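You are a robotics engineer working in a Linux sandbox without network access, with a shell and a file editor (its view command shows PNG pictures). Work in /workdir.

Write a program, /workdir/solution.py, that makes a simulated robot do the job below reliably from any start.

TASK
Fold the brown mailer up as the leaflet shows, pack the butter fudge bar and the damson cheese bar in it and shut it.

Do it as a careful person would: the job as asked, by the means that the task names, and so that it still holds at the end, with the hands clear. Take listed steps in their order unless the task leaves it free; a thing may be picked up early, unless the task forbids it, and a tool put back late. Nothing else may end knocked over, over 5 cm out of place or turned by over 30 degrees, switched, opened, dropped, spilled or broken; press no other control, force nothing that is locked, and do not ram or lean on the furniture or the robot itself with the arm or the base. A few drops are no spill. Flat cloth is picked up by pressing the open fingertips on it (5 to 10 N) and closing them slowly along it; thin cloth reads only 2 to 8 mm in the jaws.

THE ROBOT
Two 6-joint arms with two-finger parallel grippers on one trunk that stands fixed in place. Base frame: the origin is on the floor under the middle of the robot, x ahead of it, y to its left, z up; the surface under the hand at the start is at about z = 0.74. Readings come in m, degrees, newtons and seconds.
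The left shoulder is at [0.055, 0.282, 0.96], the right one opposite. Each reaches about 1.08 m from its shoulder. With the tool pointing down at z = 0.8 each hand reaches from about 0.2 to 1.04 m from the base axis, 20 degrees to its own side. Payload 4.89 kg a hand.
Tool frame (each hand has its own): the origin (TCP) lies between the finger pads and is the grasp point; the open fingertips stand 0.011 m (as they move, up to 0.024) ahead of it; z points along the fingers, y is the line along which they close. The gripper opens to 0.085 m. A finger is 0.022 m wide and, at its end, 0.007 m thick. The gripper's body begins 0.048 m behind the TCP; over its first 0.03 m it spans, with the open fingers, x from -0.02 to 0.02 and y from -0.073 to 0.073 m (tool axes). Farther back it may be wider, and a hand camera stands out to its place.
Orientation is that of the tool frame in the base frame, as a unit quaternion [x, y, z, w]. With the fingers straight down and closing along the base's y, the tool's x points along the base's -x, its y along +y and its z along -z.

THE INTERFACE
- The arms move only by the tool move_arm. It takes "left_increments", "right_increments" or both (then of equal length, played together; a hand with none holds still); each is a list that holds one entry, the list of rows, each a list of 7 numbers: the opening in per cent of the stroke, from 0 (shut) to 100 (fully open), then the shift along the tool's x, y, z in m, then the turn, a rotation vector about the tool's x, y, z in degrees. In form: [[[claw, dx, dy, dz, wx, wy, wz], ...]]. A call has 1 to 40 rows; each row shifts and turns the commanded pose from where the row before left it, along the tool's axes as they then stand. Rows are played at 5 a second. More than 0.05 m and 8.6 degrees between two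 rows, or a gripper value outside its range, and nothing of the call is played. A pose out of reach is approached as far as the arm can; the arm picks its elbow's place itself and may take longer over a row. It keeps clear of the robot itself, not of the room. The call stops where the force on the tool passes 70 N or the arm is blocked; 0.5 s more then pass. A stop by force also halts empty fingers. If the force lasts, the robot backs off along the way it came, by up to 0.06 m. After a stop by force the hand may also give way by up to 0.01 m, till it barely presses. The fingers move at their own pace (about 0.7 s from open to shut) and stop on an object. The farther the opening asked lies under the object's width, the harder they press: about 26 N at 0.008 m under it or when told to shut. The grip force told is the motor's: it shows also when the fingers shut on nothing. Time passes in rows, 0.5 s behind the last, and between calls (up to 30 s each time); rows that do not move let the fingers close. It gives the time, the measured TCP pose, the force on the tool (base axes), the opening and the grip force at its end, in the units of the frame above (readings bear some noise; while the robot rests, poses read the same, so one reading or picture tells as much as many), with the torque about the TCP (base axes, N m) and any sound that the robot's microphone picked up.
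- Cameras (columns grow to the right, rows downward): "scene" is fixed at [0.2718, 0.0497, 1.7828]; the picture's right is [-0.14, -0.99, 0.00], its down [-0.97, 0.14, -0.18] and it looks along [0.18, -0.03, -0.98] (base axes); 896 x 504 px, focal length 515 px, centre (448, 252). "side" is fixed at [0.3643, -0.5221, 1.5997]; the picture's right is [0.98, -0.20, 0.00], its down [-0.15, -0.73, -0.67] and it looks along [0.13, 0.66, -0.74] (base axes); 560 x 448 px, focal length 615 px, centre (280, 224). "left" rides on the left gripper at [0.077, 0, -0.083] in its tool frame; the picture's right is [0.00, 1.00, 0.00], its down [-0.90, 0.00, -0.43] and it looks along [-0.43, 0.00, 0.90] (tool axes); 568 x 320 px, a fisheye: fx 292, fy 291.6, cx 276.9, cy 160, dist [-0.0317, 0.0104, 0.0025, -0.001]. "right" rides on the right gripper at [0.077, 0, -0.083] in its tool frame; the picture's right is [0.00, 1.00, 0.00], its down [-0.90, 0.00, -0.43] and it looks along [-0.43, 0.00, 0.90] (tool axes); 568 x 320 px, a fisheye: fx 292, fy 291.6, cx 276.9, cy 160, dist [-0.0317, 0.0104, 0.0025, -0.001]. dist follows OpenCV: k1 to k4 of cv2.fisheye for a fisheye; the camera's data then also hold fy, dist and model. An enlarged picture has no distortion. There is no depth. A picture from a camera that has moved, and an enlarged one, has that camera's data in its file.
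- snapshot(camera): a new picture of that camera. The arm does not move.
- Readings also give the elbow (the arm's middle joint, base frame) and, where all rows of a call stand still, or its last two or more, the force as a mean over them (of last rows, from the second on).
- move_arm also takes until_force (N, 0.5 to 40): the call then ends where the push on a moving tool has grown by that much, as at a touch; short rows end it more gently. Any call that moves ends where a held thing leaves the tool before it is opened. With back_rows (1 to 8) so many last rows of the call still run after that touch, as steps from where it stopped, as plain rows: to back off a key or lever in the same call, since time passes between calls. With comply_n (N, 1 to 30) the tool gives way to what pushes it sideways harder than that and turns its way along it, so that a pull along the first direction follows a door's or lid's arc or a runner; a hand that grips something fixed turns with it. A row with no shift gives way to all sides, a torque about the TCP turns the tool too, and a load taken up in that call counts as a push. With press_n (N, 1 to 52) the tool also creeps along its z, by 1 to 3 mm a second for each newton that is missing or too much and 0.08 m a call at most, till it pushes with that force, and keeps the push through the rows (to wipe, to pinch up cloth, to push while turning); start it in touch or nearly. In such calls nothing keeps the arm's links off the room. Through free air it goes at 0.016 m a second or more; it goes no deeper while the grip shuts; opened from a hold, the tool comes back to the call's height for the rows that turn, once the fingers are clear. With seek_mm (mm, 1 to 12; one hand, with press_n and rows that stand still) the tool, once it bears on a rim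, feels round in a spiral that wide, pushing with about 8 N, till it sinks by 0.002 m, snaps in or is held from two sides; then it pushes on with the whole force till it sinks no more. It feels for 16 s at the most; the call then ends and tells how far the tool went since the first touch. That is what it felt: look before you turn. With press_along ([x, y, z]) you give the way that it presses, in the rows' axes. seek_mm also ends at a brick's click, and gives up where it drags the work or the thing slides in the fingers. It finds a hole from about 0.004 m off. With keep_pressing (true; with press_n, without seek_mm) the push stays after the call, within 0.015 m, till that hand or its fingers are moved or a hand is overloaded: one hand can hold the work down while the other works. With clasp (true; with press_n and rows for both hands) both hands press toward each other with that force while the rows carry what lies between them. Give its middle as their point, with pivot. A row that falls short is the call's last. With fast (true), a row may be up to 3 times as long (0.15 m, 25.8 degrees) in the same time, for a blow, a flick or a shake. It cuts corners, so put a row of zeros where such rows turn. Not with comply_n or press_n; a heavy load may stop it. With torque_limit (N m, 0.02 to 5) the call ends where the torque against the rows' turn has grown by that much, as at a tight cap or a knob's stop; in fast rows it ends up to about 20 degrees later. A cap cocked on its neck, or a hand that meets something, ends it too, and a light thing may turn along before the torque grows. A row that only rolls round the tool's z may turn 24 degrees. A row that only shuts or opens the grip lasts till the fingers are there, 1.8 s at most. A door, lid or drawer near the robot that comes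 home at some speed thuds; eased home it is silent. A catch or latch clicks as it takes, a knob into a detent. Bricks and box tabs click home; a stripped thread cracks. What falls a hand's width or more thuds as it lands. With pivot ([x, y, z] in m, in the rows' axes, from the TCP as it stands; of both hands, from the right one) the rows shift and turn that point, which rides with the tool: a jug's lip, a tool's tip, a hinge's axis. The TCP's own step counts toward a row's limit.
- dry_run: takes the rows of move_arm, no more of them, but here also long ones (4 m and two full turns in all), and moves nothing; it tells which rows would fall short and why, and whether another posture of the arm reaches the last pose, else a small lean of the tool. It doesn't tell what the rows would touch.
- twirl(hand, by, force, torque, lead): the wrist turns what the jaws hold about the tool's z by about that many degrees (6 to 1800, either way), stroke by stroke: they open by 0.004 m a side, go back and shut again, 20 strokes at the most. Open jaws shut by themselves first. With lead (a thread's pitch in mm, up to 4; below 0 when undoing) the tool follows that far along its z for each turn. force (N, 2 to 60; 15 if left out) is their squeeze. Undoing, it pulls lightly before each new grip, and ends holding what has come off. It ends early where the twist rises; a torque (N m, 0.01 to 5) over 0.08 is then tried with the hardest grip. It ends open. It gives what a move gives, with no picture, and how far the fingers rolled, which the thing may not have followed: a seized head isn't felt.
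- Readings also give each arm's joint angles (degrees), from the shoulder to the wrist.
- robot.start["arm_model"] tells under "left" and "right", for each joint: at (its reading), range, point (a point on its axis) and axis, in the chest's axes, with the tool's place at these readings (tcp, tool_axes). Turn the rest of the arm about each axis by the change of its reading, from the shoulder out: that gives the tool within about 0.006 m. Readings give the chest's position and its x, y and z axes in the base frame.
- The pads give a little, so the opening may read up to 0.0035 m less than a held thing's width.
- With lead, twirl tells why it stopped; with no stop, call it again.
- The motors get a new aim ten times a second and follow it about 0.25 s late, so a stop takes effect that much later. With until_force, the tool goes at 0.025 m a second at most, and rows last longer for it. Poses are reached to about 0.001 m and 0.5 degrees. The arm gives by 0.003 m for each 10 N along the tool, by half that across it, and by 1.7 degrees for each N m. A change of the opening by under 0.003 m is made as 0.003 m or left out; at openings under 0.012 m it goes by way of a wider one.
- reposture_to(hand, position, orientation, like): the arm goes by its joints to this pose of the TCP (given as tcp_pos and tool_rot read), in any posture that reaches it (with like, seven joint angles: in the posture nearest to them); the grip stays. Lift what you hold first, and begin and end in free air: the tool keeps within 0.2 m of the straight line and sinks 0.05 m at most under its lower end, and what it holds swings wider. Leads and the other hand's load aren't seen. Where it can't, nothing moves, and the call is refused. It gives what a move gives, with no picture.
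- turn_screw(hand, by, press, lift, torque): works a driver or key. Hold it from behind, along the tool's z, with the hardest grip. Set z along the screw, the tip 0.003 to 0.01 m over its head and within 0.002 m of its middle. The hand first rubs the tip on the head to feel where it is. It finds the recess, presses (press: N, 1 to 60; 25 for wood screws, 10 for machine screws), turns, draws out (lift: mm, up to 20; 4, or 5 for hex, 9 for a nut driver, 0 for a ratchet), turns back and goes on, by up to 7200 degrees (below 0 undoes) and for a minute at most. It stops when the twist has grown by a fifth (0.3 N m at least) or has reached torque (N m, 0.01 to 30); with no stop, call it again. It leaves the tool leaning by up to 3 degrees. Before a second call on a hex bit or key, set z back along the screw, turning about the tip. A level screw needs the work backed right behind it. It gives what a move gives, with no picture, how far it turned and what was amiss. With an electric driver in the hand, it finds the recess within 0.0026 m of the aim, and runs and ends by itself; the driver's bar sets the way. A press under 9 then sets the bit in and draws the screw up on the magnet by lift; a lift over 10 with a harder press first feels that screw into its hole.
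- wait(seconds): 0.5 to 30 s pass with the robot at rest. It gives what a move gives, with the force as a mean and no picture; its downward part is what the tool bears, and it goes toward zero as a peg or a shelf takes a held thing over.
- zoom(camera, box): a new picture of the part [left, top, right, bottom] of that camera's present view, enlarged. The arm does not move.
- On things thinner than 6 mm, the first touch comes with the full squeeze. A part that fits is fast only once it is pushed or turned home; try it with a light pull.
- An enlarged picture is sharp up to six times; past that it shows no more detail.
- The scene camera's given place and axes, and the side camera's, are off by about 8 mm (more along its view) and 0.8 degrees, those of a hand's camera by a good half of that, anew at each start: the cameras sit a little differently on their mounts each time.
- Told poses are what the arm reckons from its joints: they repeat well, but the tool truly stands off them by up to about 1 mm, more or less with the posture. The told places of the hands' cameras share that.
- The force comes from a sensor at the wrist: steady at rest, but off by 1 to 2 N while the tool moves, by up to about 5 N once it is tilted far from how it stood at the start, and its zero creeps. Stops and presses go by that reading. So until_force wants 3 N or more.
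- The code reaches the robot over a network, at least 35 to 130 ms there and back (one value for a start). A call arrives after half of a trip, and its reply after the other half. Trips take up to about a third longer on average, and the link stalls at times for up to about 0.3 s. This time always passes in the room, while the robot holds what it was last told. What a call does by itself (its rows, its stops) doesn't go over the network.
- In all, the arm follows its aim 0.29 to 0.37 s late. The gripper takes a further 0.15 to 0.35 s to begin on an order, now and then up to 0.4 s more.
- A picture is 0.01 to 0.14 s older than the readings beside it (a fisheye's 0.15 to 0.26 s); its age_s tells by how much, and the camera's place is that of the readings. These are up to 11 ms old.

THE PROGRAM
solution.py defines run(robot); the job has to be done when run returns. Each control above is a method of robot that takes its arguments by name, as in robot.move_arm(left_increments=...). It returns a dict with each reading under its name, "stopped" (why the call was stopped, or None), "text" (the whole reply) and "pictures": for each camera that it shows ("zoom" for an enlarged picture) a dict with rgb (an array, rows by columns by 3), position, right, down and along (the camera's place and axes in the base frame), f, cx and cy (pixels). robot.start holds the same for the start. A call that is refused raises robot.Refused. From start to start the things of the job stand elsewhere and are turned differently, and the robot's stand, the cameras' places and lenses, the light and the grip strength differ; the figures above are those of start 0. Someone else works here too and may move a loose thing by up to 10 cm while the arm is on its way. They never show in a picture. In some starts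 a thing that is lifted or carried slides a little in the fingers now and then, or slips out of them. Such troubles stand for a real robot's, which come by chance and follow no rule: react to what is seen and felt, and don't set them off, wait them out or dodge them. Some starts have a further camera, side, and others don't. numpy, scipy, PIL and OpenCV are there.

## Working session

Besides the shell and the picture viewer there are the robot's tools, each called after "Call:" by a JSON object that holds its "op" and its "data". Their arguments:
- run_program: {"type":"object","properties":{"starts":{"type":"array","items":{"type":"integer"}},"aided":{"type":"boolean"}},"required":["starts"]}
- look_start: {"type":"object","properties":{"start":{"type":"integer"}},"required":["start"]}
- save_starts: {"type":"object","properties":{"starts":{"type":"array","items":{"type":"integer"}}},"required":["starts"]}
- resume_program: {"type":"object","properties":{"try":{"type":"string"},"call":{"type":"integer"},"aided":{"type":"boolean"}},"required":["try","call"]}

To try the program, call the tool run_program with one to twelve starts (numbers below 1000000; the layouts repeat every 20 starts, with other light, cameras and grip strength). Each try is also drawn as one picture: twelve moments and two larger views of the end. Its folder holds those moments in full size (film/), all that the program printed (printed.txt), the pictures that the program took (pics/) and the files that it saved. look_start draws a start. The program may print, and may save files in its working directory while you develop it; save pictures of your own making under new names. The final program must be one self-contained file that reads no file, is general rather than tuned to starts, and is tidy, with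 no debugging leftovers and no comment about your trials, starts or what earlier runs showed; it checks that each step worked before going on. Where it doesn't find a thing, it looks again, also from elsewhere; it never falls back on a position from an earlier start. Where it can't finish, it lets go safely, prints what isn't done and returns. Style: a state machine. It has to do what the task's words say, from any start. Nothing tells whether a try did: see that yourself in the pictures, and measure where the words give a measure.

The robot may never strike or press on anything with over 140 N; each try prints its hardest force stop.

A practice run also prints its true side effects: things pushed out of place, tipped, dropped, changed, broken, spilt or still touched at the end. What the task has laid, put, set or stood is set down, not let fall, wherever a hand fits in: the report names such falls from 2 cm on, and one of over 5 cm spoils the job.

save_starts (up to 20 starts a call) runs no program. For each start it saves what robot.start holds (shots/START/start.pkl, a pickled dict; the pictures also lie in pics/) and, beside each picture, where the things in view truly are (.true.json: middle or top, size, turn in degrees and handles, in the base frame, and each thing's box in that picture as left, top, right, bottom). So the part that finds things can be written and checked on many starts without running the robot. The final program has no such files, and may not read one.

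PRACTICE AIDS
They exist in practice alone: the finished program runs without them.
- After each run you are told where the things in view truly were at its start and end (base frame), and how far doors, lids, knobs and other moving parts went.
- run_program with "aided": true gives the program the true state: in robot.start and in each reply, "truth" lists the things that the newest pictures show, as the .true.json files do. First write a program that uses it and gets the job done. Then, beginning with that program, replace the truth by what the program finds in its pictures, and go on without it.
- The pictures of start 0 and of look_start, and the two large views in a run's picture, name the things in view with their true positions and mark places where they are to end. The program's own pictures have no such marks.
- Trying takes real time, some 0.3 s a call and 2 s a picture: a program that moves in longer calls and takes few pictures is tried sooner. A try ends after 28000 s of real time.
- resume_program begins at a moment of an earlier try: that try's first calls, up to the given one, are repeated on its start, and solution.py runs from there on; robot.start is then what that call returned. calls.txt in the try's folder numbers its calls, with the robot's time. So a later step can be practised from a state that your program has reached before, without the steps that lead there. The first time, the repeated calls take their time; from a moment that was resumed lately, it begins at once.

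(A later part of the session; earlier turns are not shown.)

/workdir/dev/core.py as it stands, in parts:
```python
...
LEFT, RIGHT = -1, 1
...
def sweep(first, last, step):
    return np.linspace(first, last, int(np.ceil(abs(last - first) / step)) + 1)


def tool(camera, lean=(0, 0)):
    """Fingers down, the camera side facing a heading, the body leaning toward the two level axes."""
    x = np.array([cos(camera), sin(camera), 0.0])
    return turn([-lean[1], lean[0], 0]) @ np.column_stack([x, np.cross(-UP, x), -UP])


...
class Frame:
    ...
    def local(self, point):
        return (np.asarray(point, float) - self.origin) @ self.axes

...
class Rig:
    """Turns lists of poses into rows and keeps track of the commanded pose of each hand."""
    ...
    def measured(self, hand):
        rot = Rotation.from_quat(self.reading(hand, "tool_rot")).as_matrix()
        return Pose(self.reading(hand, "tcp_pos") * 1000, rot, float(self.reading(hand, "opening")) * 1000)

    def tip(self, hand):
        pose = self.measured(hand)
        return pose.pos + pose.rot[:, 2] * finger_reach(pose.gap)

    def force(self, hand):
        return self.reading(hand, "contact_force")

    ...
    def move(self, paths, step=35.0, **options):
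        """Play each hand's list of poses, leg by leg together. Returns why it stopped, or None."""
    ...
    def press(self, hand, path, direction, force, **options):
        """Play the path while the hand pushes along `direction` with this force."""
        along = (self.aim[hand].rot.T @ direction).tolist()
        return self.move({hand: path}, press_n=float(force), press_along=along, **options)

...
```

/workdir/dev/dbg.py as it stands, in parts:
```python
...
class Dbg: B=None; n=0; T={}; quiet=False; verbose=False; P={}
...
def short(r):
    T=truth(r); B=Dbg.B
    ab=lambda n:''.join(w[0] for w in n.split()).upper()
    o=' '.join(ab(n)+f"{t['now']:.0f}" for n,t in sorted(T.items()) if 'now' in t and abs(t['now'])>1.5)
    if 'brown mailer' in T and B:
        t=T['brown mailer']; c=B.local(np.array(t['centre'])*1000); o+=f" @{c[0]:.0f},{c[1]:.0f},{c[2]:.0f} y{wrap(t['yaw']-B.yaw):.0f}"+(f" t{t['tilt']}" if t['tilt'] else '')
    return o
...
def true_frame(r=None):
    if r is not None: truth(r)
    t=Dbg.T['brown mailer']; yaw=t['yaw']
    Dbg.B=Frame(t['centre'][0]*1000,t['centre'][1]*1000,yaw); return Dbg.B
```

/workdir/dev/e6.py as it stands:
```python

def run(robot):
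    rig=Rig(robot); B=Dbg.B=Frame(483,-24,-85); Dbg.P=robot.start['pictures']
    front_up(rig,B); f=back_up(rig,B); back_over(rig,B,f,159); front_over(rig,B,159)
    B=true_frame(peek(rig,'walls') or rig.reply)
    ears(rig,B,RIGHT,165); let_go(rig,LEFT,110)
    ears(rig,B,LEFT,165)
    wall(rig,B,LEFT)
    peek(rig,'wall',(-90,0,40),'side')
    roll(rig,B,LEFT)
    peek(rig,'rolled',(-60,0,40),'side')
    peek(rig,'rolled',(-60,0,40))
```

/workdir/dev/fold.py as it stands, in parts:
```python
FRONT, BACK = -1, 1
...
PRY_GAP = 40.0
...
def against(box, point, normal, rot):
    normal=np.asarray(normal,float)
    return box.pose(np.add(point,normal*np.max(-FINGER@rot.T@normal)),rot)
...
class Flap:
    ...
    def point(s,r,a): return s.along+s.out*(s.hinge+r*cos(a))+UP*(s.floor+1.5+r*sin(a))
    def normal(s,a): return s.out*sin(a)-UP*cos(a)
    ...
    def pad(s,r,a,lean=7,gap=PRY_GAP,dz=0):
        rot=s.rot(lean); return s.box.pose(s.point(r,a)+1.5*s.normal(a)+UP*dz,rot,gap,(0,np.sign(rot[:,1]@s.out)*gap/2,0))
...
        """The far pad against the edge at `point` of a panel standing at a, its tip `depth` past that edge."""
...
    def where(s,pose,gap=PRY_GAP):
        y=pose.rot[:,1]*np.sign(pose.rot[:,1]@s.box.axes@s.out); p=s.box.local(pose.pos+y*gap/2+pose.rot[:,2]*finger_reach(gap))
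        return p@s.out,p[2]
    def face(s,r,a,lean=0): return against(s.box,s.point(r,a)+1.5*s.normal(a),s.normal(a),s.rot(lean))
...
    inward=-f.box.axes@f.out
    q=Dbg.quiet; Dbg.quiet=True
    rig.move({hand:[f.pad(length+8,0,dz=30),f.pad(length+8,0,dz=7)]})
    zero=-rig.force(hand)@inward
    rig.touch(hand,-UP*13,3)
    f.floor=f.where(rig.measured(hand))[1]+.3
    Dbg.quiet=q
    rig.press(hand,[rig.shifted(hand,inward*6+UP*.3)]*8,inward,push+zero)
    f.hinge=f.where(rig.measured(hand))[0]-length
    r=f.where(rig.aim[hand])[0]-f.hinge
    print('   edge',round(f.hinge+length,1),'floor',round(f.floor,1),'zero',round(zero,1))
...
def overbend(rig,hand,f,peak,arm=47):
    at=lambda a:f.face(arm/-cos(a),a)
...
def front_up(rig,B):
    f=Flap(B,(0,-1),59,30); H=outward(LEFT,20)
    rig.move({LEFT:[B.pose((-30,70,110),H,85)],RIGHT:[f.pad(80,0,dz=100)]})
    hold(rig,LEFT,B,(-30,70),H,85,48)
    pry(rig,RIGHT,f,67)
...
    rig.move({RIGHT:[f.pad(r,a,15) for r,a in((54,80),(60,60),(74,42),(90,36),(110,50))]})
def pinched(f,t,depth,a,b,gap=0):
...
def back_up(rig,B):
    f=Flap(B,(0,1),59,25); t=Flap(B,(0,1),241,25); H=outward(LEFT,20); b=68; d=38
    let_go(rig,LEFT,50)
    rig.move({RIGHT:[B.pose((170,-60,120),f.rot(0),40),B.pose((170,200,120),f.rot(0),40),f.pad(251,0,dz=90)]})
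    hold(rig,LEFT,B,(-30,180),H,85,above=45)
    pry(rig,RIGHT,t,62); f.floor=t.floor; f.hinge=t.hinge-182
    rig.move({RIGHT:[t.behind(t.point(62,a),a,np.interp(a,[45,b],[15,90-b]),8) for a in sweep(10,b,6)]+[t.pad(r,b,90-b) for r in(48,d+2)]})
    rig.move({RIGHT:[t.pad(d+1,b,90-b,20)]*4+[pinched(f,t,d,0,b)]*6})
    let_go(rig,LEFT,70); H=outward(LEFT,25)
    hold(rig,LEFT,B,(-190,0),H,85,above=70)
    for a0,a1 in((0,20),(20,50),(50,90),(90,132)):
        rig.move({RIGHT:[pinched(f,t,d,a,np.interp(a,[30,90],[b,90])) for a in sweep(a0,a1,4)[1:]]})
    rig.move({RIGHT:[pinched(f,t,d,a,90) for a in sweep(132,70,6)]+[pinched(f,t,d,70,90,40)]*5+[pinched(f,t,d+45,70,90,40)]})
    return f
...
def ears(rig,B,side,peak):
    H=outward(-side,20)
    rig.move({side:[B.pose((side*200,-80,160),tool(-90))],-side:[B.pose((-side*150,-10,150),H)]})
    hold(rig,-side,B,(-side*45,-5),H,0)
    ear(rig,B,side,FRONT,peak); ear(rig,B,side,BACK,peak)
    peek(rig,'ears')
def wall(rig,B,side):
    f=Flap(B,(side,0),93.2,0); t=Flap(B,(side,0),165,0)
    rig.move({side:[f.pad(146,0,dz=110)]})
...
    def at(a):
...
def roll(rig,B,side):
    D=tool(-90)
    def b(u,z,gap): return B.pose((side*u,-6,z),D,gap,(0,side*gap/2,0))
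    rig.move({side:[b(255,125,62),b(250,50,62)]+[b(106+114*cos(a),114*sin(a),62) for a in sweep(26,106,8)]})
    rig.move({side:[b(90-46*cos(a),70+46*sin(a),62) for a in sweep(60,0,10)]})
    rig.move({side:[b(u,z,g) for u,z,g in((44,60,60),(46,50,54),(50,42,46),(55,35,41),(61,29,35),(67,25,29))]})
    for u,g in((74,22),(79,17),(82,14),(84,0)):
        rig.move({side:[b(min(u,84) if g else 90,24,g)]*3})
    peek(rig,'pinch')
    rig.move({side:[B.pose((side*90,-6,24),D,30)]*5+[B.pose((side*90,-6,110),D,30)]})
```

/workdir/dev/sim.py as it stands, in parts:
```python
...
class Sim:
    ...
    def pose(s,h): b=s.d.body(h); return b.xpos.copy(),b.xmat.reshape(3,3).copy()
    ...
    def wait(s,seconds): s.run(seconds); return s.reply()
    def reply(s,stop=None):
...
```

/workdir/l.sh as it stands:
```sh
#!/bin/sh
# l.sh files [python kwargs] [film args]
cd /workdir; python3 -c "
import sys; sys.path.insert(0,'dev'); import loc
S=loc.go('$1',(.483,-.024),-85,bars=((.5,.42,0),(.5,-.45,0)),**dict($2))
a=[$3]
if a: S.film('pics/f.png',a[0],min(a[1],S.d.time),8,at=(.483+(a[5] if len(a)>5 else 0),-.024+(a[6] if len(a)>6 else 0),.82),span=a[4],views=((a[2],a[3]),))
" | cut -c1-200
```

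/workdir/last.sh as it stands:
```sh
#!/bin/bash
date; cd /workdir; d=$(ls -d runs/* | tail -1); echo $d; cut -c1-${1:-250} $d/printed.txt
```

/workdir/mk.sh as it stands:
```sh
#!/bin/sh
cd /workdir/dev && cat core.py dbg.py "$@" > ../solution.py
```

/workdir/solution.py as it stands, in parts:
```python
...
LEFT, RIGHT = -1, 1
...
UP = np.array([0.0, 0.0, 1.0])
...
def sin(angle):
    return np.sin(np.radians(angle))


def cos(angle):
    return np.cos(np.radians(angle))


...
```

```bash
cd /workdir && python3 - <<'E'
s=open('dev/fold.py').read()
s=s.replace("    def where(s,","""    def behind(s,point,a,lean,depth,gap=PRY_GAP):
        \"\"\"The far pad against the edge at `point` of a panel standing at a, its tip `depth` past that edge.\"\"\"
        rot=s.rot(lean); up=max(a,90-lean)
        return s.box.pose(point+1.5*s.normal(a)-s.out-depth*(s.out*cos(up)+UP*sin(up)),rot,gap,(0,np.sign(rot[:,1]@s.out)*gap/2,0))
    def where(s,""")
s=s.replace("def pry(rig,hand,f,length,push=10,top=28):","def pry(rig,hand,f,length,push=10,top=42):")
s=s.replace("""    rig.press(hand,[f.pad(r,a) for a in sweep(0,top,4)[1:]],inward,push+zero)
""","""    rig.press(hand,[f.pad(r,a) for a in sweep(0,24,4)[1:]],inward,push+zero)
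    rig.move({hand:[f.pad(r,a) for a in sweep(28,top,5)]})
    rig.move({hand:[f.pad(length+3,top*.9),f.pad(length+10,top*.6,11),f.pad(length+10,12,15),f.pad(length+2,3,15)]})
""")
s=s.replace("""    rig.move({RIGHT:[f.pad(np.interp(a,[68,95],[63.5,52]),a) for a in sweep(34,100,6)]})
""","""    rig.move({RIGHT:[f.behind(f.point(67,a),a,15,np.interp(a,[65,95],[8,15])) for a in sweep(10,100,6)]})
""")
s=s.replace("f.pad(r,a) for r,a in((54,80),(60,60),(74,42),(90,36),(110,50))","f.pad(r,a,15) for r,a in((54,80),(60,60),(74,42),(90,36),(110,50))")
s=s.replace("""[t.pad(np.interp(a,[55,b],[58.5,56]),a,np.interp(a,[45,b],[7,90-b])) for a in sweep(34,b,5)]+[t.pad(r,b,90-b) for r in(48,d+2)]""",
"""[t.behind(t.point(62,a),a,np.interp(a,[45,b],[15,90-b]),8) for a in sweep(10,b,6)]+[t.pad(r,b,90-b) for r in(48,d+2)]""")
a=s.index("    pry(rig,side,t,67.5,9,32)"); b=s.index("def roll")
s=s[:a]+'''    pry(rig,side,t,67.5,9,52); f.floor=t.floor; f.hinge=t.hinge-71.8
    def at(a):
        b=np.interp(a,[0,88],[42,55])+a
        return t.behind(f.point(71.8,a)+67.5*(f.out*cos(b)+UP*sin(b)),b,np.interp(a,[30,80],[15,22]),np.interp(a,[10,50],[8,16]))
    rig.move({side:[t.behind(t.point(67.5,a),a,15,8) for a in sweep(10,42,6)]})
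    for a0,a1 in((0,20),(20,50),(50,86)): rig.move({side:[at(a) for a in sweep(a0,a1,4)[1:]]})
    rig.move({side:[f.pad(118,a,20) for a in sweep(96,56,8)]+[f.pad(130,42,15),f.pad(155,32,15),f.pad(175,40,15)]})
'''+s[b:]
open('dev/fold.py','w').write(s)
E
./l.sh fold.py,e6.py stiff=1.3
```

```text
3s l(-30,70,110) o85 r(30,-119,102) o40 |  @-0,-0,1 y0 
14s [lF48] r(30,-106,3) e0,-4,-0 F0.2,-9.9,-0.1 o41 |  @0,0,1 y0 
   edge 125.6 floor 1.1 zero -0.0
16s [lF48] r(30,-101,29) e0,-4,-1 F0.5,-9.8,-1.4 o41 | FW22 @0,0,1 y0 
18s [lF48] r(30,-90,47) e0,-3,1 F0.5,-8.4,1.4 o41 | FW39 @0,0,1 y0 
19s [lF48] r(30,-108,10) o40 | FW15 @0,0,1 y0 
23s [lF48] r(30,-32,61) e-0,-1,1 F-0.0,-3.1,3.6 o40 | FW99 @0,0,1 y0 
25s [lF48] r(30,-111,91) o40 | FW51 @0,0,1 y0 
30s r(25,290,93) o40 | FW51 @0,0,1 y0 
41s [lF42] r(25,283,3) e0,4,-0 F0.4,9.8,-0.1 o41 | FW51 @-0,0,2 y0 
   edge 302.9 floor 1.1 zero 0.0
43s [lF42] r(25,278,27) e0,4,-0 F0.8,9.7,-1.0 o41 | FW51 TF22 @-1,-0,2 y-0 
44s [lF42] r(25,268,43) e0,3,1 F0.7,7.7,1.3 o40 | FW51 TF39 @-1,-0,2 y-0 
46s [lF42] r(25,286,10) o40 | FW51 TF15 @-1,-0,2 y-0 
49s [lF42] r(25,240,47) e0,2,1 F0.0,4.3,1.6 o40 | FW51 TF67 @-1,-0,2 y-0 
52s [lF42] r(25,256,39) F0.0,1.6,2.6 o3 | FW51 TF68 @-1,-0,2 y-0 
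61s [lF42] r(25,244,99) F-0.2,0.8,-1.1 o3 | BW12 FW51 L10 TF46 @-0,-2,4 y-0 
63s [lF42] r(25,186,177) F0.7,2.4,-0.1 o3 | BW44 FW51 L8 TF24 @-0,-2,2 y-0 
66s [lF42] r(25,59,223) F0.8,1.8,6.0 o3 | BW85 FW51 L6 @-0,-3,1 y-0 
69s [lF42] r(25,-65,176) e-0,-3,0 F-0.8,-3.9,6.7 o3 | BW130 FW51 L3 TF-43 @-0,-2,1 y-0 
74s [lF42] r(25,120,255) e-0,-1,-1 o40 | BW63 FW51 TF3 @-0,-2,2 y-0 
76s [lF42] r(25,246,129) | BW64 FW51 TF3 @-0,-2,2 y-0 !limit right j2=1
79s [lF42] r(25,31,221) e-0,-1,-2 | BW97 FW51 L3 TF6 @-0,-2,2 y-0 right_backa|tuck_flap=0
82s [lF42] r(25,20,49) F0.1,1.5,1.1 | BW133 FW51 TF3 @-0,-2,1 y-0 right_backa|tuck_flap=1 lid|right_backa=2
84s [lF42] r(25,13,29) e-0,-0,5 F-0.1,-0.4,16.1 | BW153 FW51 LBE-35 RBE-35 TF3 @-0,-3,1 y-0 lid|right_backa=3
85s [lF42] r(25,13,22) e-0,-1,2 F-0.0,-1.1,11.0 | BW159 FW51 LBE-58 RBE-58 TF3 @-0,-2,1 y-0 
91s [lF42] r(230,99,278) e-0,-2,-2 | BW87 FW51 LBE-26 RBE-26 TF3 @-0,-3,2 y-0 lid|right_backa=1
95s [lF42] r(25,-150,13) | BW87 FW51 LBE-26 RBE-26 TF3 @-0,-3,2 y-0 
98s [lF42] r(25,-30,51) e0,-1,1 F0.2,-2.8,0.8 | BW87 FW128 LBE-26 RBE-26 TF3 @-0,-1,2 y0 front_wall|right_backb=4
100s [lF42] r(25,-14,32) e0,-0,9 F0.0,-1.0,19.8 | BW87 FW151 LBE-26 LFE-20 RBE-26 RFE-20 TF3 @-0,-1,1 y0 
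102s [lF42] r(25,-13,20) e-0,1,5 F-0.0,1.5,10.4 | BW87 FW162 LBE-26 LFE-63 RBE-26 RFE-63 TF3 @-0,-1,1 y0 
105s [lF42] r(40,-115,100) | BW87 FW85 LBE-26 LFE-29 RBE-26 RFE-29 TF3 @-0,-4,2 y-1 front_wall|right_backb=18
109s l(-150,-10,150) r(200,-81,160) | BW87 FW85 LBE-26 LFE-29 RBE-26 RFE-29 TF3 @-0,0,1 y-0 
117s [lF42] r(95,-106,18) | BW87 FW85 LBE-26 LFE-29 RBE-26 RFE-29 TF3 @0,-0,1 y-0 
123s [lF42] r(51,-34,18) | BW87 FW80 LBE-26 LFE-29 RBE-26 RFE160 TF3 @1,-1,1 y-0 right_front_ear|right_mb=2 front_wall|left_cb=4 right_backa|right_front_ear=3 right_fa|right_front_ear=10 right_front_e
127s [lF42] r(151,-22,123) | BW87 FW85 LBE-26 LFE-29 RBE-26 RFE89 TF3 @1,-1,1 y-1 right_backa|right_front_ear=1 right_front_ear|right_ma=3
129s [lF42] r(96,106,18) | BW87 FW85 LBE-26 LFE-29 RBE-26 RFE89 TF3 @1,-1,1 y-1 
135s [lF42] r(51,35,18) | BW79 FW85 LBE-26 LFE-29 RBE164 RFE89 TF3 @1,-2,1 y-1 left_ca|lid=0 right_back_ear|right_backa=2 right_front_ear|right_ma=0 right_fa|right_front_ear=0
138s [lF42] r(185,3,100) | BW87 FW85 LBE-26 LFE-29 RBE91 RFE77 TF3 @1,-2,1 y-1 right_fb|right_front_ear=1 right_back_ear|right_backa=1
142s l(-200,-80,160) r(150,-10,150) | BW87 FW85 LBE-26 LFE-29 RBE91 RFE77 TF3 @1,-2,1 y-1 
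151s l(-95,-106,18) [rF42] | BW85 FW85 LBE-26 LFE-29 RBE91 RFE77 TF3 @1,-2,1 y-1 
157s l(-51,-34,18) [rF42] | BW85 FW78 LBE-26 LFE160 RBE91 RFE77 TF3 @1,-2,1 y-1 left_fa|left_front_ear=2 left_backb|left_front_ear=3 left_fb|left_front_ear=7 right_cb|right_lid_wing=0
160s l(-151,-22,123) [rF42] | BW85 FW85 LBE-26 LFE88 RBE91 RFE77 TF3 @1,-2,1 y-1 left_front_ear|left_mb=4 left_backb|left_front_ear=1 left_fb|left_front_ear=4
162s l(-96,106,18) [rF42] | BW85 FW85 LBE-26 LFE88 RBE91 RFE77 TF3 @1,-2,1 y-1 
168s l(-51,35,18) F-1.0,-0.9,0.2 [rF42] | BW78 FW85 LBE160 LFE88 RBE91 RFE77 TF3 @1,-2,1 y-1 right_cb|right_lid_wing=1 left_back_ear|left_backb=2 left_fb|left_front_ear=1 left_front_ear|left_ma=0
172s l(-185,3,100) [rF42] | BW85 FW85 LBE88 LFE68 RBE91 RFE77 TF3 @1,-2,1 y-1 left_fa|left_front_ear=4 left_ca|left_front_ear=4 left_back_ear|left_backb=0 right_cb|right_lid_wing=0
173s l(-219,0,112) o40 [rF42] | BW85 FW85 LBE88 LFE68 RBE91 RFE77 TF3 @1,-2,1 y-1 
178s l(-211,-0,3) e-4,0,-0 F-8.9,0.0,-0.1 o41 [rF42] | BW85 FW85 LBE88 LFE68 RBE91 RFE77 TF3 @1,-2,1 y-1 
   edge 230.4 floor 1.1 zero 0.0
180s l(-207,-0,30) e-4,-0,1 F-9.4,-0.0,1.4 o41 [rF42] | BW85 FW85 LBE88 LFE68 LIW7 LOW4 LWT8 RBE91 RFE77 TF3 @2,-2,1 y-1 
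182s l(-187,-0,56) e-3,-0,2 F-7.7,-0.5,4.6 o40 [rF42] | BW85 FW85 LBE88 LFE68 LIW12 LWT36 RBE91 RFE77 TF3 @2,-2,1 y-1 right_cb|right_lid_wing=0
184s l(-213,0,10) o40 [rF42] | BW85 FW85 LBE88 LFE68 LWT13 RBE91 RFE77 TF3 @2,-2,1 y-1 right_cb|right_lid_wing=0
186s l(-194,-0,45) e-2,-0,1 F-4.6,-0.3,1.3 o40 [rF42] | BW85 FW85 LBE88 LFE68 LIW8 LOW3 LWT28 RBE91 RFE77 TF3 @2,-2,1 y-1 right_cb|right_lid_wing=0
188s l(-167,-0,83) F-2.6,-0.6,-0.1 o40 [rF42] | BW85 FW85 LBE88 LFE68 LIW10 LOW20 LWT34 RBE91 RFE77 TF3 @2,-2,1 y-1 
190s l(-111,-0,116) F-2.5,-0.3,2.3 o40 [rF42] | BW85 FW79 LBE88 LFE76 LIW10 LOW46 LWT43 RBE91 RFE77 TF3 @2,-2,1 y-1 right_cb|right_lid_wing=0
192s l(-38,0,116) F-0.8,0.4,2.4 o40 [rF42] | BW85 FW82 LBE90 LFE90 LIW7 LOW90 LWT36 RBE91 RFE77 TF3 @2,-2,1 y-1 right_cb|right_lid_wing=0
195s l(-207,0,119) o40 [rF42] | BW85 FW83 LBE88 LFE79 LOW43 LWT17 RBE91 RFE77 TF3 @2,-2,1 y-1 right_cb|right_lid_wing=0
199s l(-106,-6,110) F-1.4,0.0,0.3 o62 [rF42] | BW85 FW82 LBE90 LFE90 LIW5 LOW90 LWT29 RBE91 RFE77 TF3 @2,-2,1 y-1 right_cb|right_lid_wing=0 left_backb|left_inner_wall=1
201s l(-75,-6,71) F-1.1,-0.1,2.7 o62 [rF42] | BW85 FW84 LBE91 LFE92 LIW9 LOW90 LWT81 RBE91 RFE77 TF3 @2,-2,1 y-1 right_cb|right_lid_wing=0 left_backb|left_inner_wall=2
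203s l(-81,-6,26) F2.2,0.5,2.9 o29 [rF42] | BW86 FW86 LBE90 LFE90 LIW65 LOW89 LWT92 L-2 RBE91 RFE77 TF3 @2,-2,1 y-1 right_cb|right_lid_wing=3
204s l(-84,-6,24) F3.1,0.3,0.4 o22 [rF42] | BW85 FW86 LBE90 LFE90 LIW76 LOW89 LWT91 RBE91 RFE77 TF3 @2,-2,1 y-1 right_cb|right_lid_wing=2
206s l(-86,-6,24) F3.2,0.2,-0.7 o17 [rF42] | BW85 FW86 LBE90 LFE90 LIW82 LOW89 LWT90 RBE91 RFE77 TF3 @2,-2,1 y-1 right_cb|right_lid_wing=2
207s l(-88,-6,24) F3.1,0.1,-0.7 o14 [rF42] | BW85 FW86 LBE90 LFE90 LIW86 LOW89 LWT90 RBE91 RFE77 TF3 @2,-2,1 y-1 right_cb|right_lid_wing=1
208s l(-89,-6,24) F1.5,-0.1,-0.5 o10 [rF42] | BW85 FW86 LBE90 LFE90 LIW90 LOW89 LWT90 RBE91 RFE77 TF3 @2,-2,1 y-1 right_cb|right_lid_wing=2
211s l(-90,-6,110) o30 [rF42] | BW85 FW86 LBE90 LFE90 LIW90 LOW90 LWT90 RBE91 RFE77 TF3 @2,-2,1 y-1 right_cb|right_lid_wing=2
```

```bash
cd /workdir && sed -i 's/ear(rig,B,side,FRONT,peak); ear(rig,B,side,BACK,peak)/ear(rig,B,side,BACK,peak); ear(rig,B,side,FRONT,peak)/' dev/fold.py && ./l.sh fold.py,e6.py stiff=1.3 | sed -n 29,46p | cut -c1-180; ./mk.sh fold.py e6.py
```

```text
98s [lF42] r(25,-30,51) e0,-1,1 F0.2,-2.8,0.8 | BW87 FW128 LBE-26 RBE-26 TF3 @-0,-1,2 y0 front_wall|right_backb=4
100s [lF42] r(25,-14,32) e0,-0,9 F0.0,-1.0,19.8 | BW87 FW151 LBE-26 LFE-20 RBE-26 RFE-20 TF3 @-0,-1,1 y0 
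102s [lF42] r(25,-13,20) e-0,1,5 F-0.0,1.5,10.4 | BW87 FW162 LBE-26 LFE-63 RBE-26 RFE-63 TF3 @-0,-1,1 y0 
105s [lF42] r(40,-115,100) | BW87 FW85 LBE-26 LFE-29 RBE-26 RFE-29 TF3 @-0,-4,2 y-1 front_wall|right_backb=18
109s l(-150,-10,150) r(200,-81,160) | BW87 FW85 LBE-26 LFE-29 RBE-26 RFE-29 TF3 @-0,0,1 y-0 
118s [lF42] r(96,106,18) | BW87 FW85 LBE-26 LFE-29 RBE-26 RFE-29 TF3 @1,-1,1 y-0 
124s [lF42] r(51,35,18) | BW79 FW85 LBE-26 LFE-29 RBE163 RFE-29 TF3 @1,-1,1 y-1 right_back_ear|right_fa=0 left_ca|lid=0 left_ca|left_lid_wing=1 right_back_ear|right_backa=2
127s [lF42] r(186,3,101) | BW87 FW85 LBE-26 LFE-29 RBE90 RFE-29 TF3 @1,-1,1 y-1 right_back_ear|right_backa=1
129s [lF42] r(96,-106,19) F1.1,-0.9,1.5 | BW87 FW82 LBE-26 LFE-29 RBE90 RFE-27 TF3 @1,-2,1 y-1 right_cb|right_front_ear=8
135s [lF42] r(51,-34,18) | BW87 FW79 LBE-26 LFE-29 RBE90 RFE158 TF3 @1,-2,1 y-1 right_cb|right_front_ear=8 right_fb|right_front_ear=3 right_front_ear|right_mb=2 right_backa|right_f
139s [lF42] r(151,-22,123) | BW87 FW85 LBE-26 LFE-29 RBE90 RFE88 TF3 @1,-2,1 y-1 right_backa|right_front_ear=2 right_front_ear|right_ma=10 right_fa|right_front_ear=1
143s l(-200,-80,160) r(150,-10,150) | BW87 FW85 LBE-26 LFE-29 RBE90 RFE88 TF3 @1,-2,1 y-1 
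152s l(-96,106,18) [rF42] | BW85 FW85 LBE-26 LFE-29 RBE90 RFE88 TF3 @1,-2,1 y-1 
158s l(-51,35,18) F-1.0,-0.9,0.2 [rF42] | BW78 FW85 LBE160 LFE-29 RBE90 RFE88 TF3 @1,-2,1 y-1 right_cb|right_lid_wing=1 left_back_ear|left_ma=0 left_back_ear|left_fb=1 left_back_ea
161s l(-185,3,100) [rF42] | BW85 FW85 LBE88 LFE-29 RBE90 RFE88 TF3 @1,-2,1 y-1 left_back_ear|left_backb=1 right_cb|right_lid_wing=0
164s l(-95,-106,18) [rF42] | BW85 FW85 LBE88 LFE-29 RBE90 RFE88 TF3 @1,-2,1 y-1 
169s l(-51,-34,18) [rF42] | BW85 FW78 LBE88 LFE160 RBE90 RFE88 TF3 @1,-2,1 y-1 left_fa|left_front_ear=1 right_cb|right_lid_wing=0 left_backb|left_front_ear=2 left_fb|left_front_ear
173s l(-151,-22,123) [rF42] | BW85 FW85 LBE88 LFE88 RBE90 RFE88 TF3 @1,-2,1 y-1 left_front_ear|left_mb=4 left_backb|left_front_ear=1 right_cb|right_lid_wing=0 left_fb|left_front_ea
```

Call:
{"op": "run_program", "data": {"starts": [11], "aided": true}}

```text
start 11: the program ran to its end; ended at 218 s after 94 calls; force stops 1, the hardest at 70 N; side effects: sweet box is still touched; picture: runs/019_start11/film.png
truly, at the start (base frame, m): brown mailer middle [0.483, -0.024, 0.741], turned -85.0 degrees; butter fudge bar middle [0.408, 0.266, 0.75], turned -41.0 degrees; brown mailer inside top [0.487, -0.024, 0.743], turned -85.0 degrees; damson cheese bar middle [0.669, -0.449, 0.75], turned 62.0 degrees; brown mailer left back ear middle [0.563, 0.1, 0.741], turned to 0.0 degrees (shut 90.0, open 0.0); brown mailer left wall top middle [0.468, 0.139, 0.741], turned to 0.0 degrees (shut 90.0, open 0.0); brown mailer left inner wall middle [0.465, 0.175, 0.741], turned to 0.0 degrees (shut 90.0, open 0.0); brown mailer left outer wall middle [0.472, 0.102, 0.741], turned to -0.0 degrees (shut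 90.0, open 0.0); brown mailer left lid wing middle [0.656, 0.099, 0.741], turned to 0.0 degrees (shut 90.0, open 0.0); brown mailer left front ear middle [0.382, 0.083, 0.741], turned to -0.0 degrees (shut 90.0, open 0.0); brown mailer back wall middle [0.575, -0.016, 0.741], turned to -0.0 degrees (shut 90.0, open 0.0); brown mailer right inner wall middle [0.502, -0.224, 0.741], turned to 0.0 degrees (shut 90.0, open 0.0); brown mailer lid middle [0.666, -0.008, 0.741], turned to -0.0 degrees (shut 90.0, open 0.0); brown mailer right wall top middle [0.498, -0.188, 0.741], turned to 0.0 degrees (shut 90.0, open 0.0); brown mailer right back ear middle [0.585, -0.132, 0.741], turned to 0.0 degrees (shut 90.0, open 0.0); brown mailer front wall middle [0.391, -0.033, 0.741], turned to 0.0 degrees (shut 90.0, open 0.0)
truly, at the end (base frame, m): brown mailer middle [0.487, -0.042, 0.741], turned -90.0 degrees; butter fudge bar middle [0.408, 0.266, 0.75], turned -41.0 degrees; brown mailer inside top [0.491, -0.042, 0.743], turned -90.0 degrees; damson cheese bar middle [0.669, -0.449, 0.75], turned 62.0 degrees; brown mailer right back ear middle [0.529, -0.136, 0.78], turned to 82.5 degrees (shut 90.0, open 0.0); brown mailer back wall middle [0.555, -0.043, 0.774], turned to 74.1 degrees (shut 90.0, open 0.0); brown mailer right outer wall middle [0.487, -0.169, 0.742], turned to 0.0 degrees (shut 90.0, open 0.0); brown mailer front wall middle [0.395, -0.042, 0.742], turned to 0.0 degrees (shut 90.0, open 0.0); brown mailer left lid wing middle [0.58, 0.064, 0.862], turned to 1.4 degrees (shut 90.0, open 0.0); brown mailer right front ear middle [0.395, -0.158, 0.742], turned to 0.1 degrees (shut 90.0, open 0.0); brown mailer right wall top middle [0.486, -0.206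, 0.742], turned to -0.0 degrees (shut 90.0, open 0.0); brown mailer left back ear middle [0.555, 0.074, 0.773], turned to 0.9 degrees (shut 90.0, open 0.0); brown mailer left outer wall middle [0.488, 0.085, 0.742], turned to 0.4 degrees (shut 90.0, open 0.0); brown mailer lid middle [0.58, -0.043, 0.861], turned to 0.4 degrees (shut 90.0, open 0.0); brown mailer left wall top middle [0.488, 0.121, 0.742], turned to -0.1 degrees (shut 90.0, open 0.0); brown mailer left front ear middle [0.396, 0.074, 0.742], turned to 0.3 degrees (shut 90.0, open 0.0)
truly, parts that move: brown mailer left back ear turns from 90 (shut) to 0 (open) degrees: 0 at the start, -26.9 to 0.9 on the way, 0.9 at the end; brown mailer left wall top turns from 90 (shut) to 0 (open) degrees: 0 at the start, -0.4 to 0 on the way, -0.1 at the end; brown mailer left inner wall turns from 90 (shut) to 0 (open) degrees: 0 at the start, 0 to 0.5 on the way, 0.3 at the end; brown mailer left outer wall turns from 90 (shut) to 0 (open) degrees: -0 at the start, -0.2 to 0.5 on the way, 0.4 at the end; brown mailer left lid wing turns from 90 (shut) to 0 (open) degrees: 0 at the start, 0 to 1.5 on the way, 1.4 at the end; brown mailer left front ear turns from 90 (shut) to 0 (open) degrees: -0 at the start, -0 to 0.3 on the way, 0.3 at the end; brown mailer back wall turns from 90 (shut) to 0 (open) degrees: -0 at the start, -0 to 148.9 on the way, 74.1 at the end; brown mailer right inner wall turns from 90 (shut) to 0 (open) degrees: 0 at the start, 0 to 0 on the way, -0 at the end
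-0,-2,2 y0 
  peek walls BW80 LBE-10 @-0,-2,1 y0
112s l(-150,-11,149) r(200,-83,161) | LBE-10 @0,0,1 y0 
122s [lF43] r(96,106,19) F2.0,-3.4,-2.3 | BW80 LBE-10 RBE-10 @0,0,1 y0 
128s [lF43] r(51,35,19) F1.8,-1.0,-1.5 | BW72 LBE-10 RBE157 @0,0,1 y0 
131s [lF42] r(186,3,101) F2.1,-2.9,-2.3 | BW72 LBE-10 RBE83 @0,0,1 y0 
133s [lF43] r(95,-106,18) F1.0,-0.8,-0.5 | BW72 LBE-10 @0,0,1 y0 
139s [lF43] r(51,-33,18) | BW72 LBE-10 RBE83 @0,0,1 y0 
143s [lF42] r(151,-23,123) F0.9,-1.1,-1.8 | BW72 LBE-10 RBE83 @0,0,1 y0 
  peek ears BW72 LBE-10 RBE83 @0,0,1 y0
147s l(-200,-80,160) r(150,-10,150) F0.4,-1.4,-1.4 | RBE83 @0,0,1 y0 
   TEXT left joints allow a turn about the tool's z of: [180.0, -170.0] / stops so far: 1, the hardest at 70 N / stopped in row 10 (right hand): the force on the tool passed its limit at 70 N (the readings are from after the stop); the commanded pose is now the measured one
157s l(-126,107,48) F1.2,0.8,-0.8 [rF6] STOP stopped in row 10 (right hand): the force on the tool passed its limit at 70 N (the readings are from after the stop); the commanded pose is now the m | BW73 LBE-6 RBE83 @4,6,1 y-4 
163s l(-51,35,17) F-1.8,1.1,-0.6 [rF3] | BW74 RBE82 @12,4,1 y-6 
166s l(-185,2,102) | BW74 RBE82 @12,4,1 y-6 
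168s l(-96,-107,18) [rF3] | BW74 RBE82 @12,4,1 y-6 
174s l(-52,-34,18) [rF3] | BW74 RBE82 @12,4,1 y-6 
178s l(-151,-23,124) F1.0,0.5,-1.5 | BW74 RBE82 @12,4,1 y-6 
  peek ears BW74 RBE82 @12,4,1 y-6
180s l(-219,0,114) F1.2,0.5,-0.5 o40 [rF2] | BW74 RBE82 @12,4,1 y-6 
185s l(-199,-0,3) o40 | BW74 RBE82 @18,4,1 y-5 
   edge 219.3 floor 1.3 zero -0.3
187s l(-182,-0,31) o40 | BW74 RBE82 @18,4,1 y-5 
189s l(-175,0,58) o40 | BW74 RBE82 @18,4,1 y-5 
190s l(-201,0,10) o40 | BW74 RBE82 @18,4,1 y-5 
192s l(-181,0,44) o40 | BW74 RBE82 @18,4,1 y-5 
194s l(-154,0,84) o40 | BW74 RBE82 @18,4,1 y-5 
196s l(-99,1,115) o40 | BW74 RBE82 @18,4,1 y-5 
199s l(-27,0,116) o40 | BW74 RBE82 @18,4,1 y-5 
201s l(-196,1,119) o40 | BW74 RBE82 @18,4,1 y-5 
  peek wall BW74 RBE82 @18,4,1 y-5
206s l(-105,-6,109) o62 | BW74 RBE82 @18,4,1 y-5 
208s l(-74,-5,70) o62 | BW74 RBE82 @18,4,1 y-5 
210s l(-81,-6,25) o29 | BW74 RBE82 @18,4,1 y-5 
211s l(-84,-6,24) o22 | BW74 RBE82 @18,4,1 y-5 
212s l(-86,-6,24) o17 | BW74 RBE82 @18,4,1 y-5 
213s l(-88,-5,24) o14 | BW74 RBE82 @18,4,1 y-5 
215s l(-89,-6,24) | BW74 RBE82 @18,4,1 y-5 
  peek pinch BW74 RBE82 @18,4,1 y-5
218s l(-90,-6,110) o30 | BW74 RBE82 @18,4,1 y-5 
  peek rolled BW74 RBE82 @18,4,1 y-5
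  peek rolled BW74 RBE82 @18,4,1 y-5
```

```bash
cd /workdir && ./last.sh 160 | head -48
```

```text
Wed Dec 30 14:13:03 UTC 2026
runs/019_start11
3s l(-30,70,110) o85 r(30,-120,103) o40 |  @0,0,1 y0 
15s [lF47] r(29,-98,6) e0,-2,2 F0.7,-4.8,6.1 o41 |  @0,0,1 y0 
   edge 118.1 floor 1.8 zero 0.3
17s [lF47] r(31,-81,31) F0.5,0.1,-1.5 o40 |  @0,0,1 y0 
18s [lF47] r(30,-80,48) F-0.1,-0.3,-1.3 o40 |  @0,0,1 y0 
20s [lF47] r(30,-102,10) F1.3,-0.8,1.1 o40 |  @0,0,1 y0 
24s [lF47] r(30,-24,59) F0.9,-0.4,-1.2 o40 |  @0,0,1 y0 
25s [lF46] r(30,-104,91) F1.0,-0.1,-1.8 o40 |  @0,0,1 y0 
31s r(26,290,93) o40 |  @0,0,2 y0 
43s [lF42] r(25,281,5) e-1,4,-0 F-1.3,8.8,-0.2 o41 |  @0,0,2 y0 
   edge 300.5 floor 2.1 zero 0.0
45s [lF41] r(25,276,27) e0,3,-1 F0.6,6.9,-1.7 o41 | TF22 @0,0,2 y0 
47s [lF41] r(24,263,43) o40 | TF5 @0,0,2 y0 
48s [lF41] r(25,283,10) o40 | TF5 @0,0,2 y0 
51s [lF40] r(25,239,49) e0,2,1 F-1.2,4.2,1.7 o40 | TF68 @0,0,2 y0 
54s [lF41] r(26,255,40) e1,2,1 F-0.1,3.9,2.7 o3 | TF68 @0,0,2 y0 
64s [lF40] r(25,241,101) F-1.8,2.4,-0.7 o3 | BW13 L11 TF45 @-0,-2,2 y0 
66s [lF40] r(25,183,180) F-1.3,2.6,-0.9 o3 | BW43 L11 TF22 @-0,-2,2 y0 
68s [lF40] r(26,55,224) e0,-1,1 F1.2,1.1,1.2 o3 | BW85 L8 TF-2 @-0,-2,2 y0 
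71s [lF40] r(26,-67,177) e1,-2,0 F2.7,-0.0,2.8 o3 | BW130 L5 TF-43 @-0,-2,2 y0 
76s [lF40] r(26,117,258) e1,-2,1 o40 | BW59 TF2 @-0,-2,2 y0 
78s [lF41] r(26,252,207) | BW59 TF2 @-0,-2,2 y0 
81s [lF40] r(24,30,213) | BW97 L3 TF2 @-0,-2,2 y0 
84s [lF41] r(24,27,52) F-0.5,0.8,1.3 | BW127 L2 @-0,-2,2 y0 
86s [lF42] r(24,13,36) e-1,1,11 F1.7,-5.2,28.5 | BW145 LBE-16 L2 RBE-16 @-0,-2,1 y0 
88s [lF42] r(24,16,29) e-1,4,12 F0.2,-0.1,30.6 | BW149 LBE-27 L2 RBE-27 @-0,-2,1 y0 
93s [lF41] r(230,89,282) | BW80 LBE-10 RBE-10 @-0,-2,2 y0 
97s [lF40] r(24,-135,4) | BW80 LBE-10 @-0,-2,2 y0 
100s [lF41] r(25,-29,55) | BW80 LBE-10 RBE-10 @-0,-2,2 y0 
102s [lF41] r(25,-11,23) | BW80 LBE-10 RBE-10 @-0,-2,2 y0 
104s [lF40] r(25,-11,23) | BW80 LBE-10 RBE-10 @-0,-2,2 y0 
107s [lF41] r(41,-116,95) | BW80 LBE-10 @-0,-2,2 y0 
  peek walls BW80 LBE-10 @-0,-2,1 y0
112s l(-150,-11,149) r(200,-83,161) | LBE-10 @0,0,1 y0 
122s [lF43] r(96,106,19) F2.0,-3.4,-2.3 | BW80 LBE-10 RBE-10 @0,0,1 y0 
128s [lF43] r(51,35,19) F1.8,-1.0,-1.5 | BW72 LBE-10 RBE157 @0,0,1 y0 
131s [lF42] r(186,3,101) F2.1,-2.9,-2.3 | BW72 LBE-10 RBE83 @0,0,1 y0 
133s [lF43] r(95,-106,18) F1.0,-0.8,-0.5 | BW72 LBE-10 @0,0,1 y0 
139s [lF43] r(51,-33,18) | BW72 LBE-10 RBE83 @0,0,1 y0 
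143s [lF42] r(151,-23,123) F0.9,-1.1,-1.8 | BW72 LBE-10 RBE83 @0,0,1 y0 
  peek ears BW72 LBE-10 RBE83 @0,0,1 y0
147s l(-200,-80,160) r(150,-10,150) F0.4,-1.4,-1.4 | RBE83 @0,0,1 y0 
   TEXT left joints allow a turn about the tool's z of: [180.0, -170.0] / stops so far: 1, the hardest at 70 N / stopped in row 10 (right hand): the force on th
157s l(-126,107,48) F1.2,0.8,-0.8 [rF6] STOP stopped in row 10 (right hand): the force on the tool passed its limit at 70 N (the readings are from after the sto
163s l(-51,35,17) F-1.8,1.1,-0.6 [rF3] | BW74 RBE82 @12,4,1 y-6 
166s l(-185,2,102) | BW74 RBE82 @12,4,1 y-6 
```

```bash
cd /workdir && ls runs/019_start11/film; awk '$2>140 && $2<165' runs/019_start11/calls.txt; python3 -c "
import cv2,glob,numpy as np
f=sorted(glob.glob('runs/019_start11/film/*'))
im=[cv2.imread(x) for x in f[8:10]]
print(im[0].shape)
cv2.imwrite('pics/a.png',np.hstack([i[:,:] for i in im]))"
```

```text
00_0s.png
01_18s.png
02_31s.png
03_51s.png
04_64s.png
05_84s.png
06_100s.png
07_122s.png
08_139s.png
09_166s.png
10_189s.png
11_218s.png
57 142.6 s move_arm
58 142.6 s zoom
59 144.2 s move_arm
60 147.2 s move_arm
61 150.1 s move_arm
62 152.0 s move_arm
63 154.2 s move_arm
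64 156.9 s move_arm
65 162.9 s move_arm
(400, 640, 3)
```

View /workdir/pics/a.png

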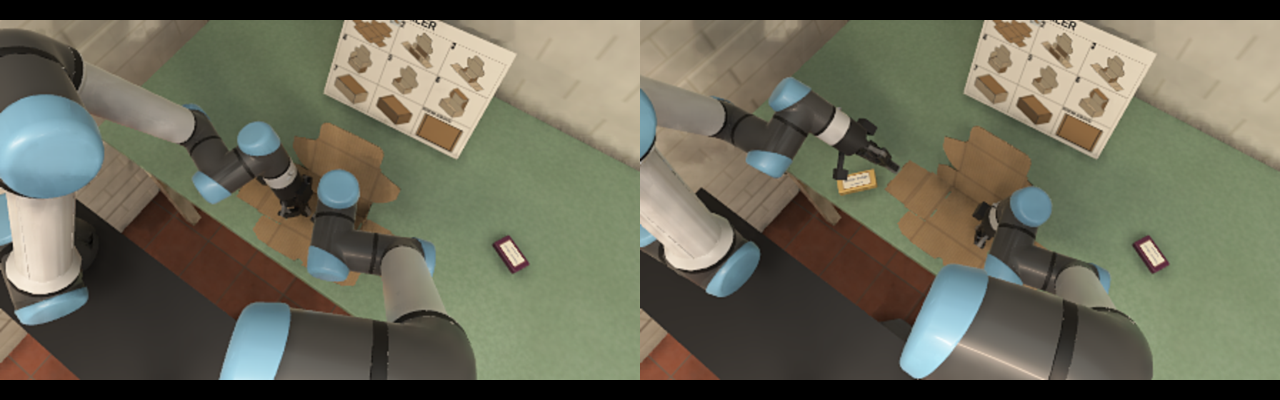

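```bash
cd /workdir && cat > dev/e8.py <<'E'

def run(robot):
    rig=Rig(robot); rig.aim[RIGHT]=rig.aim[RIGHT]._replace(gap=0); rig.aim[LEFT]=rig.aim[LEFT]._replace(gap=0)
    B=true_frame(robot.start)
    def show(tag):
        m=rig.measured(RIGHT); print(tag,f"{rig.reply['time']:.1f}",'R',np.round(B.local(rig.tip(RIGHT)),2).tolist(),rig.force(RIGHT),'o',round(m.gap,1),'L',B.local(rig.tip(LEFT)),rig.force(LEFT),short(rig.reply),rig.reply['stopped'])
    show('start')
    for i in range(3): rig.reply=robot.wait(seconds=.5); show('wait')
    side,end=LEFT,BACK
    def at(a,r=44):
        lean=(side*np.interp(a,[60,150],[45,0]), -np.interp(a,[30,120],[0,24]))
        d=np.array([side*cos(a),-end*sin(a),0]); n=np.array([side*sin(a),end*cos(a),0])
        return against(B,np.array([side*90,end*59,18])+d*r+n*1.5,n,tool(-90,lean))
    up=lambda p,d:p._replace(pos=p.pos-p.rot[:,2]*d)
    Dbg.quiet=True
    for d in (110,80,60,45,30,15,0): rig.move({LEFT:[up(at(-62),d)]}); show(f'in {d}')
    rig.move({LEFT:[up(at(-62),110),B.pose((-200,-20,130),tool(-90,(0,-25))),B.pose((-45,20,110),tool(-90,(-10,-25))),B.pose((-45,30,55),tool(-90,(-10,-25)))]}); show('inside')
    def push(a): n=np.array([0,-sin(a),cos(a)]); return against(B,np.array([-45,59+55*cos(a),1.5+55*sin(a)])+1.5*n,n,tool(-90,(-10,-25)))
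    for a in (68,62,56,50,44,35):
        rig.move({LEFT:[push(85),push(a),push(a)]}); show(f'push {a}')
        rig.move({LEFT:[push(100)]*4}); show('   free')
    rig.reply=robot.wait(seconds=10); show('wait')
    print(rig.reply['text'][-900:])
E
./mk.sh fold.py e8.py
```

```text
(no output)
```

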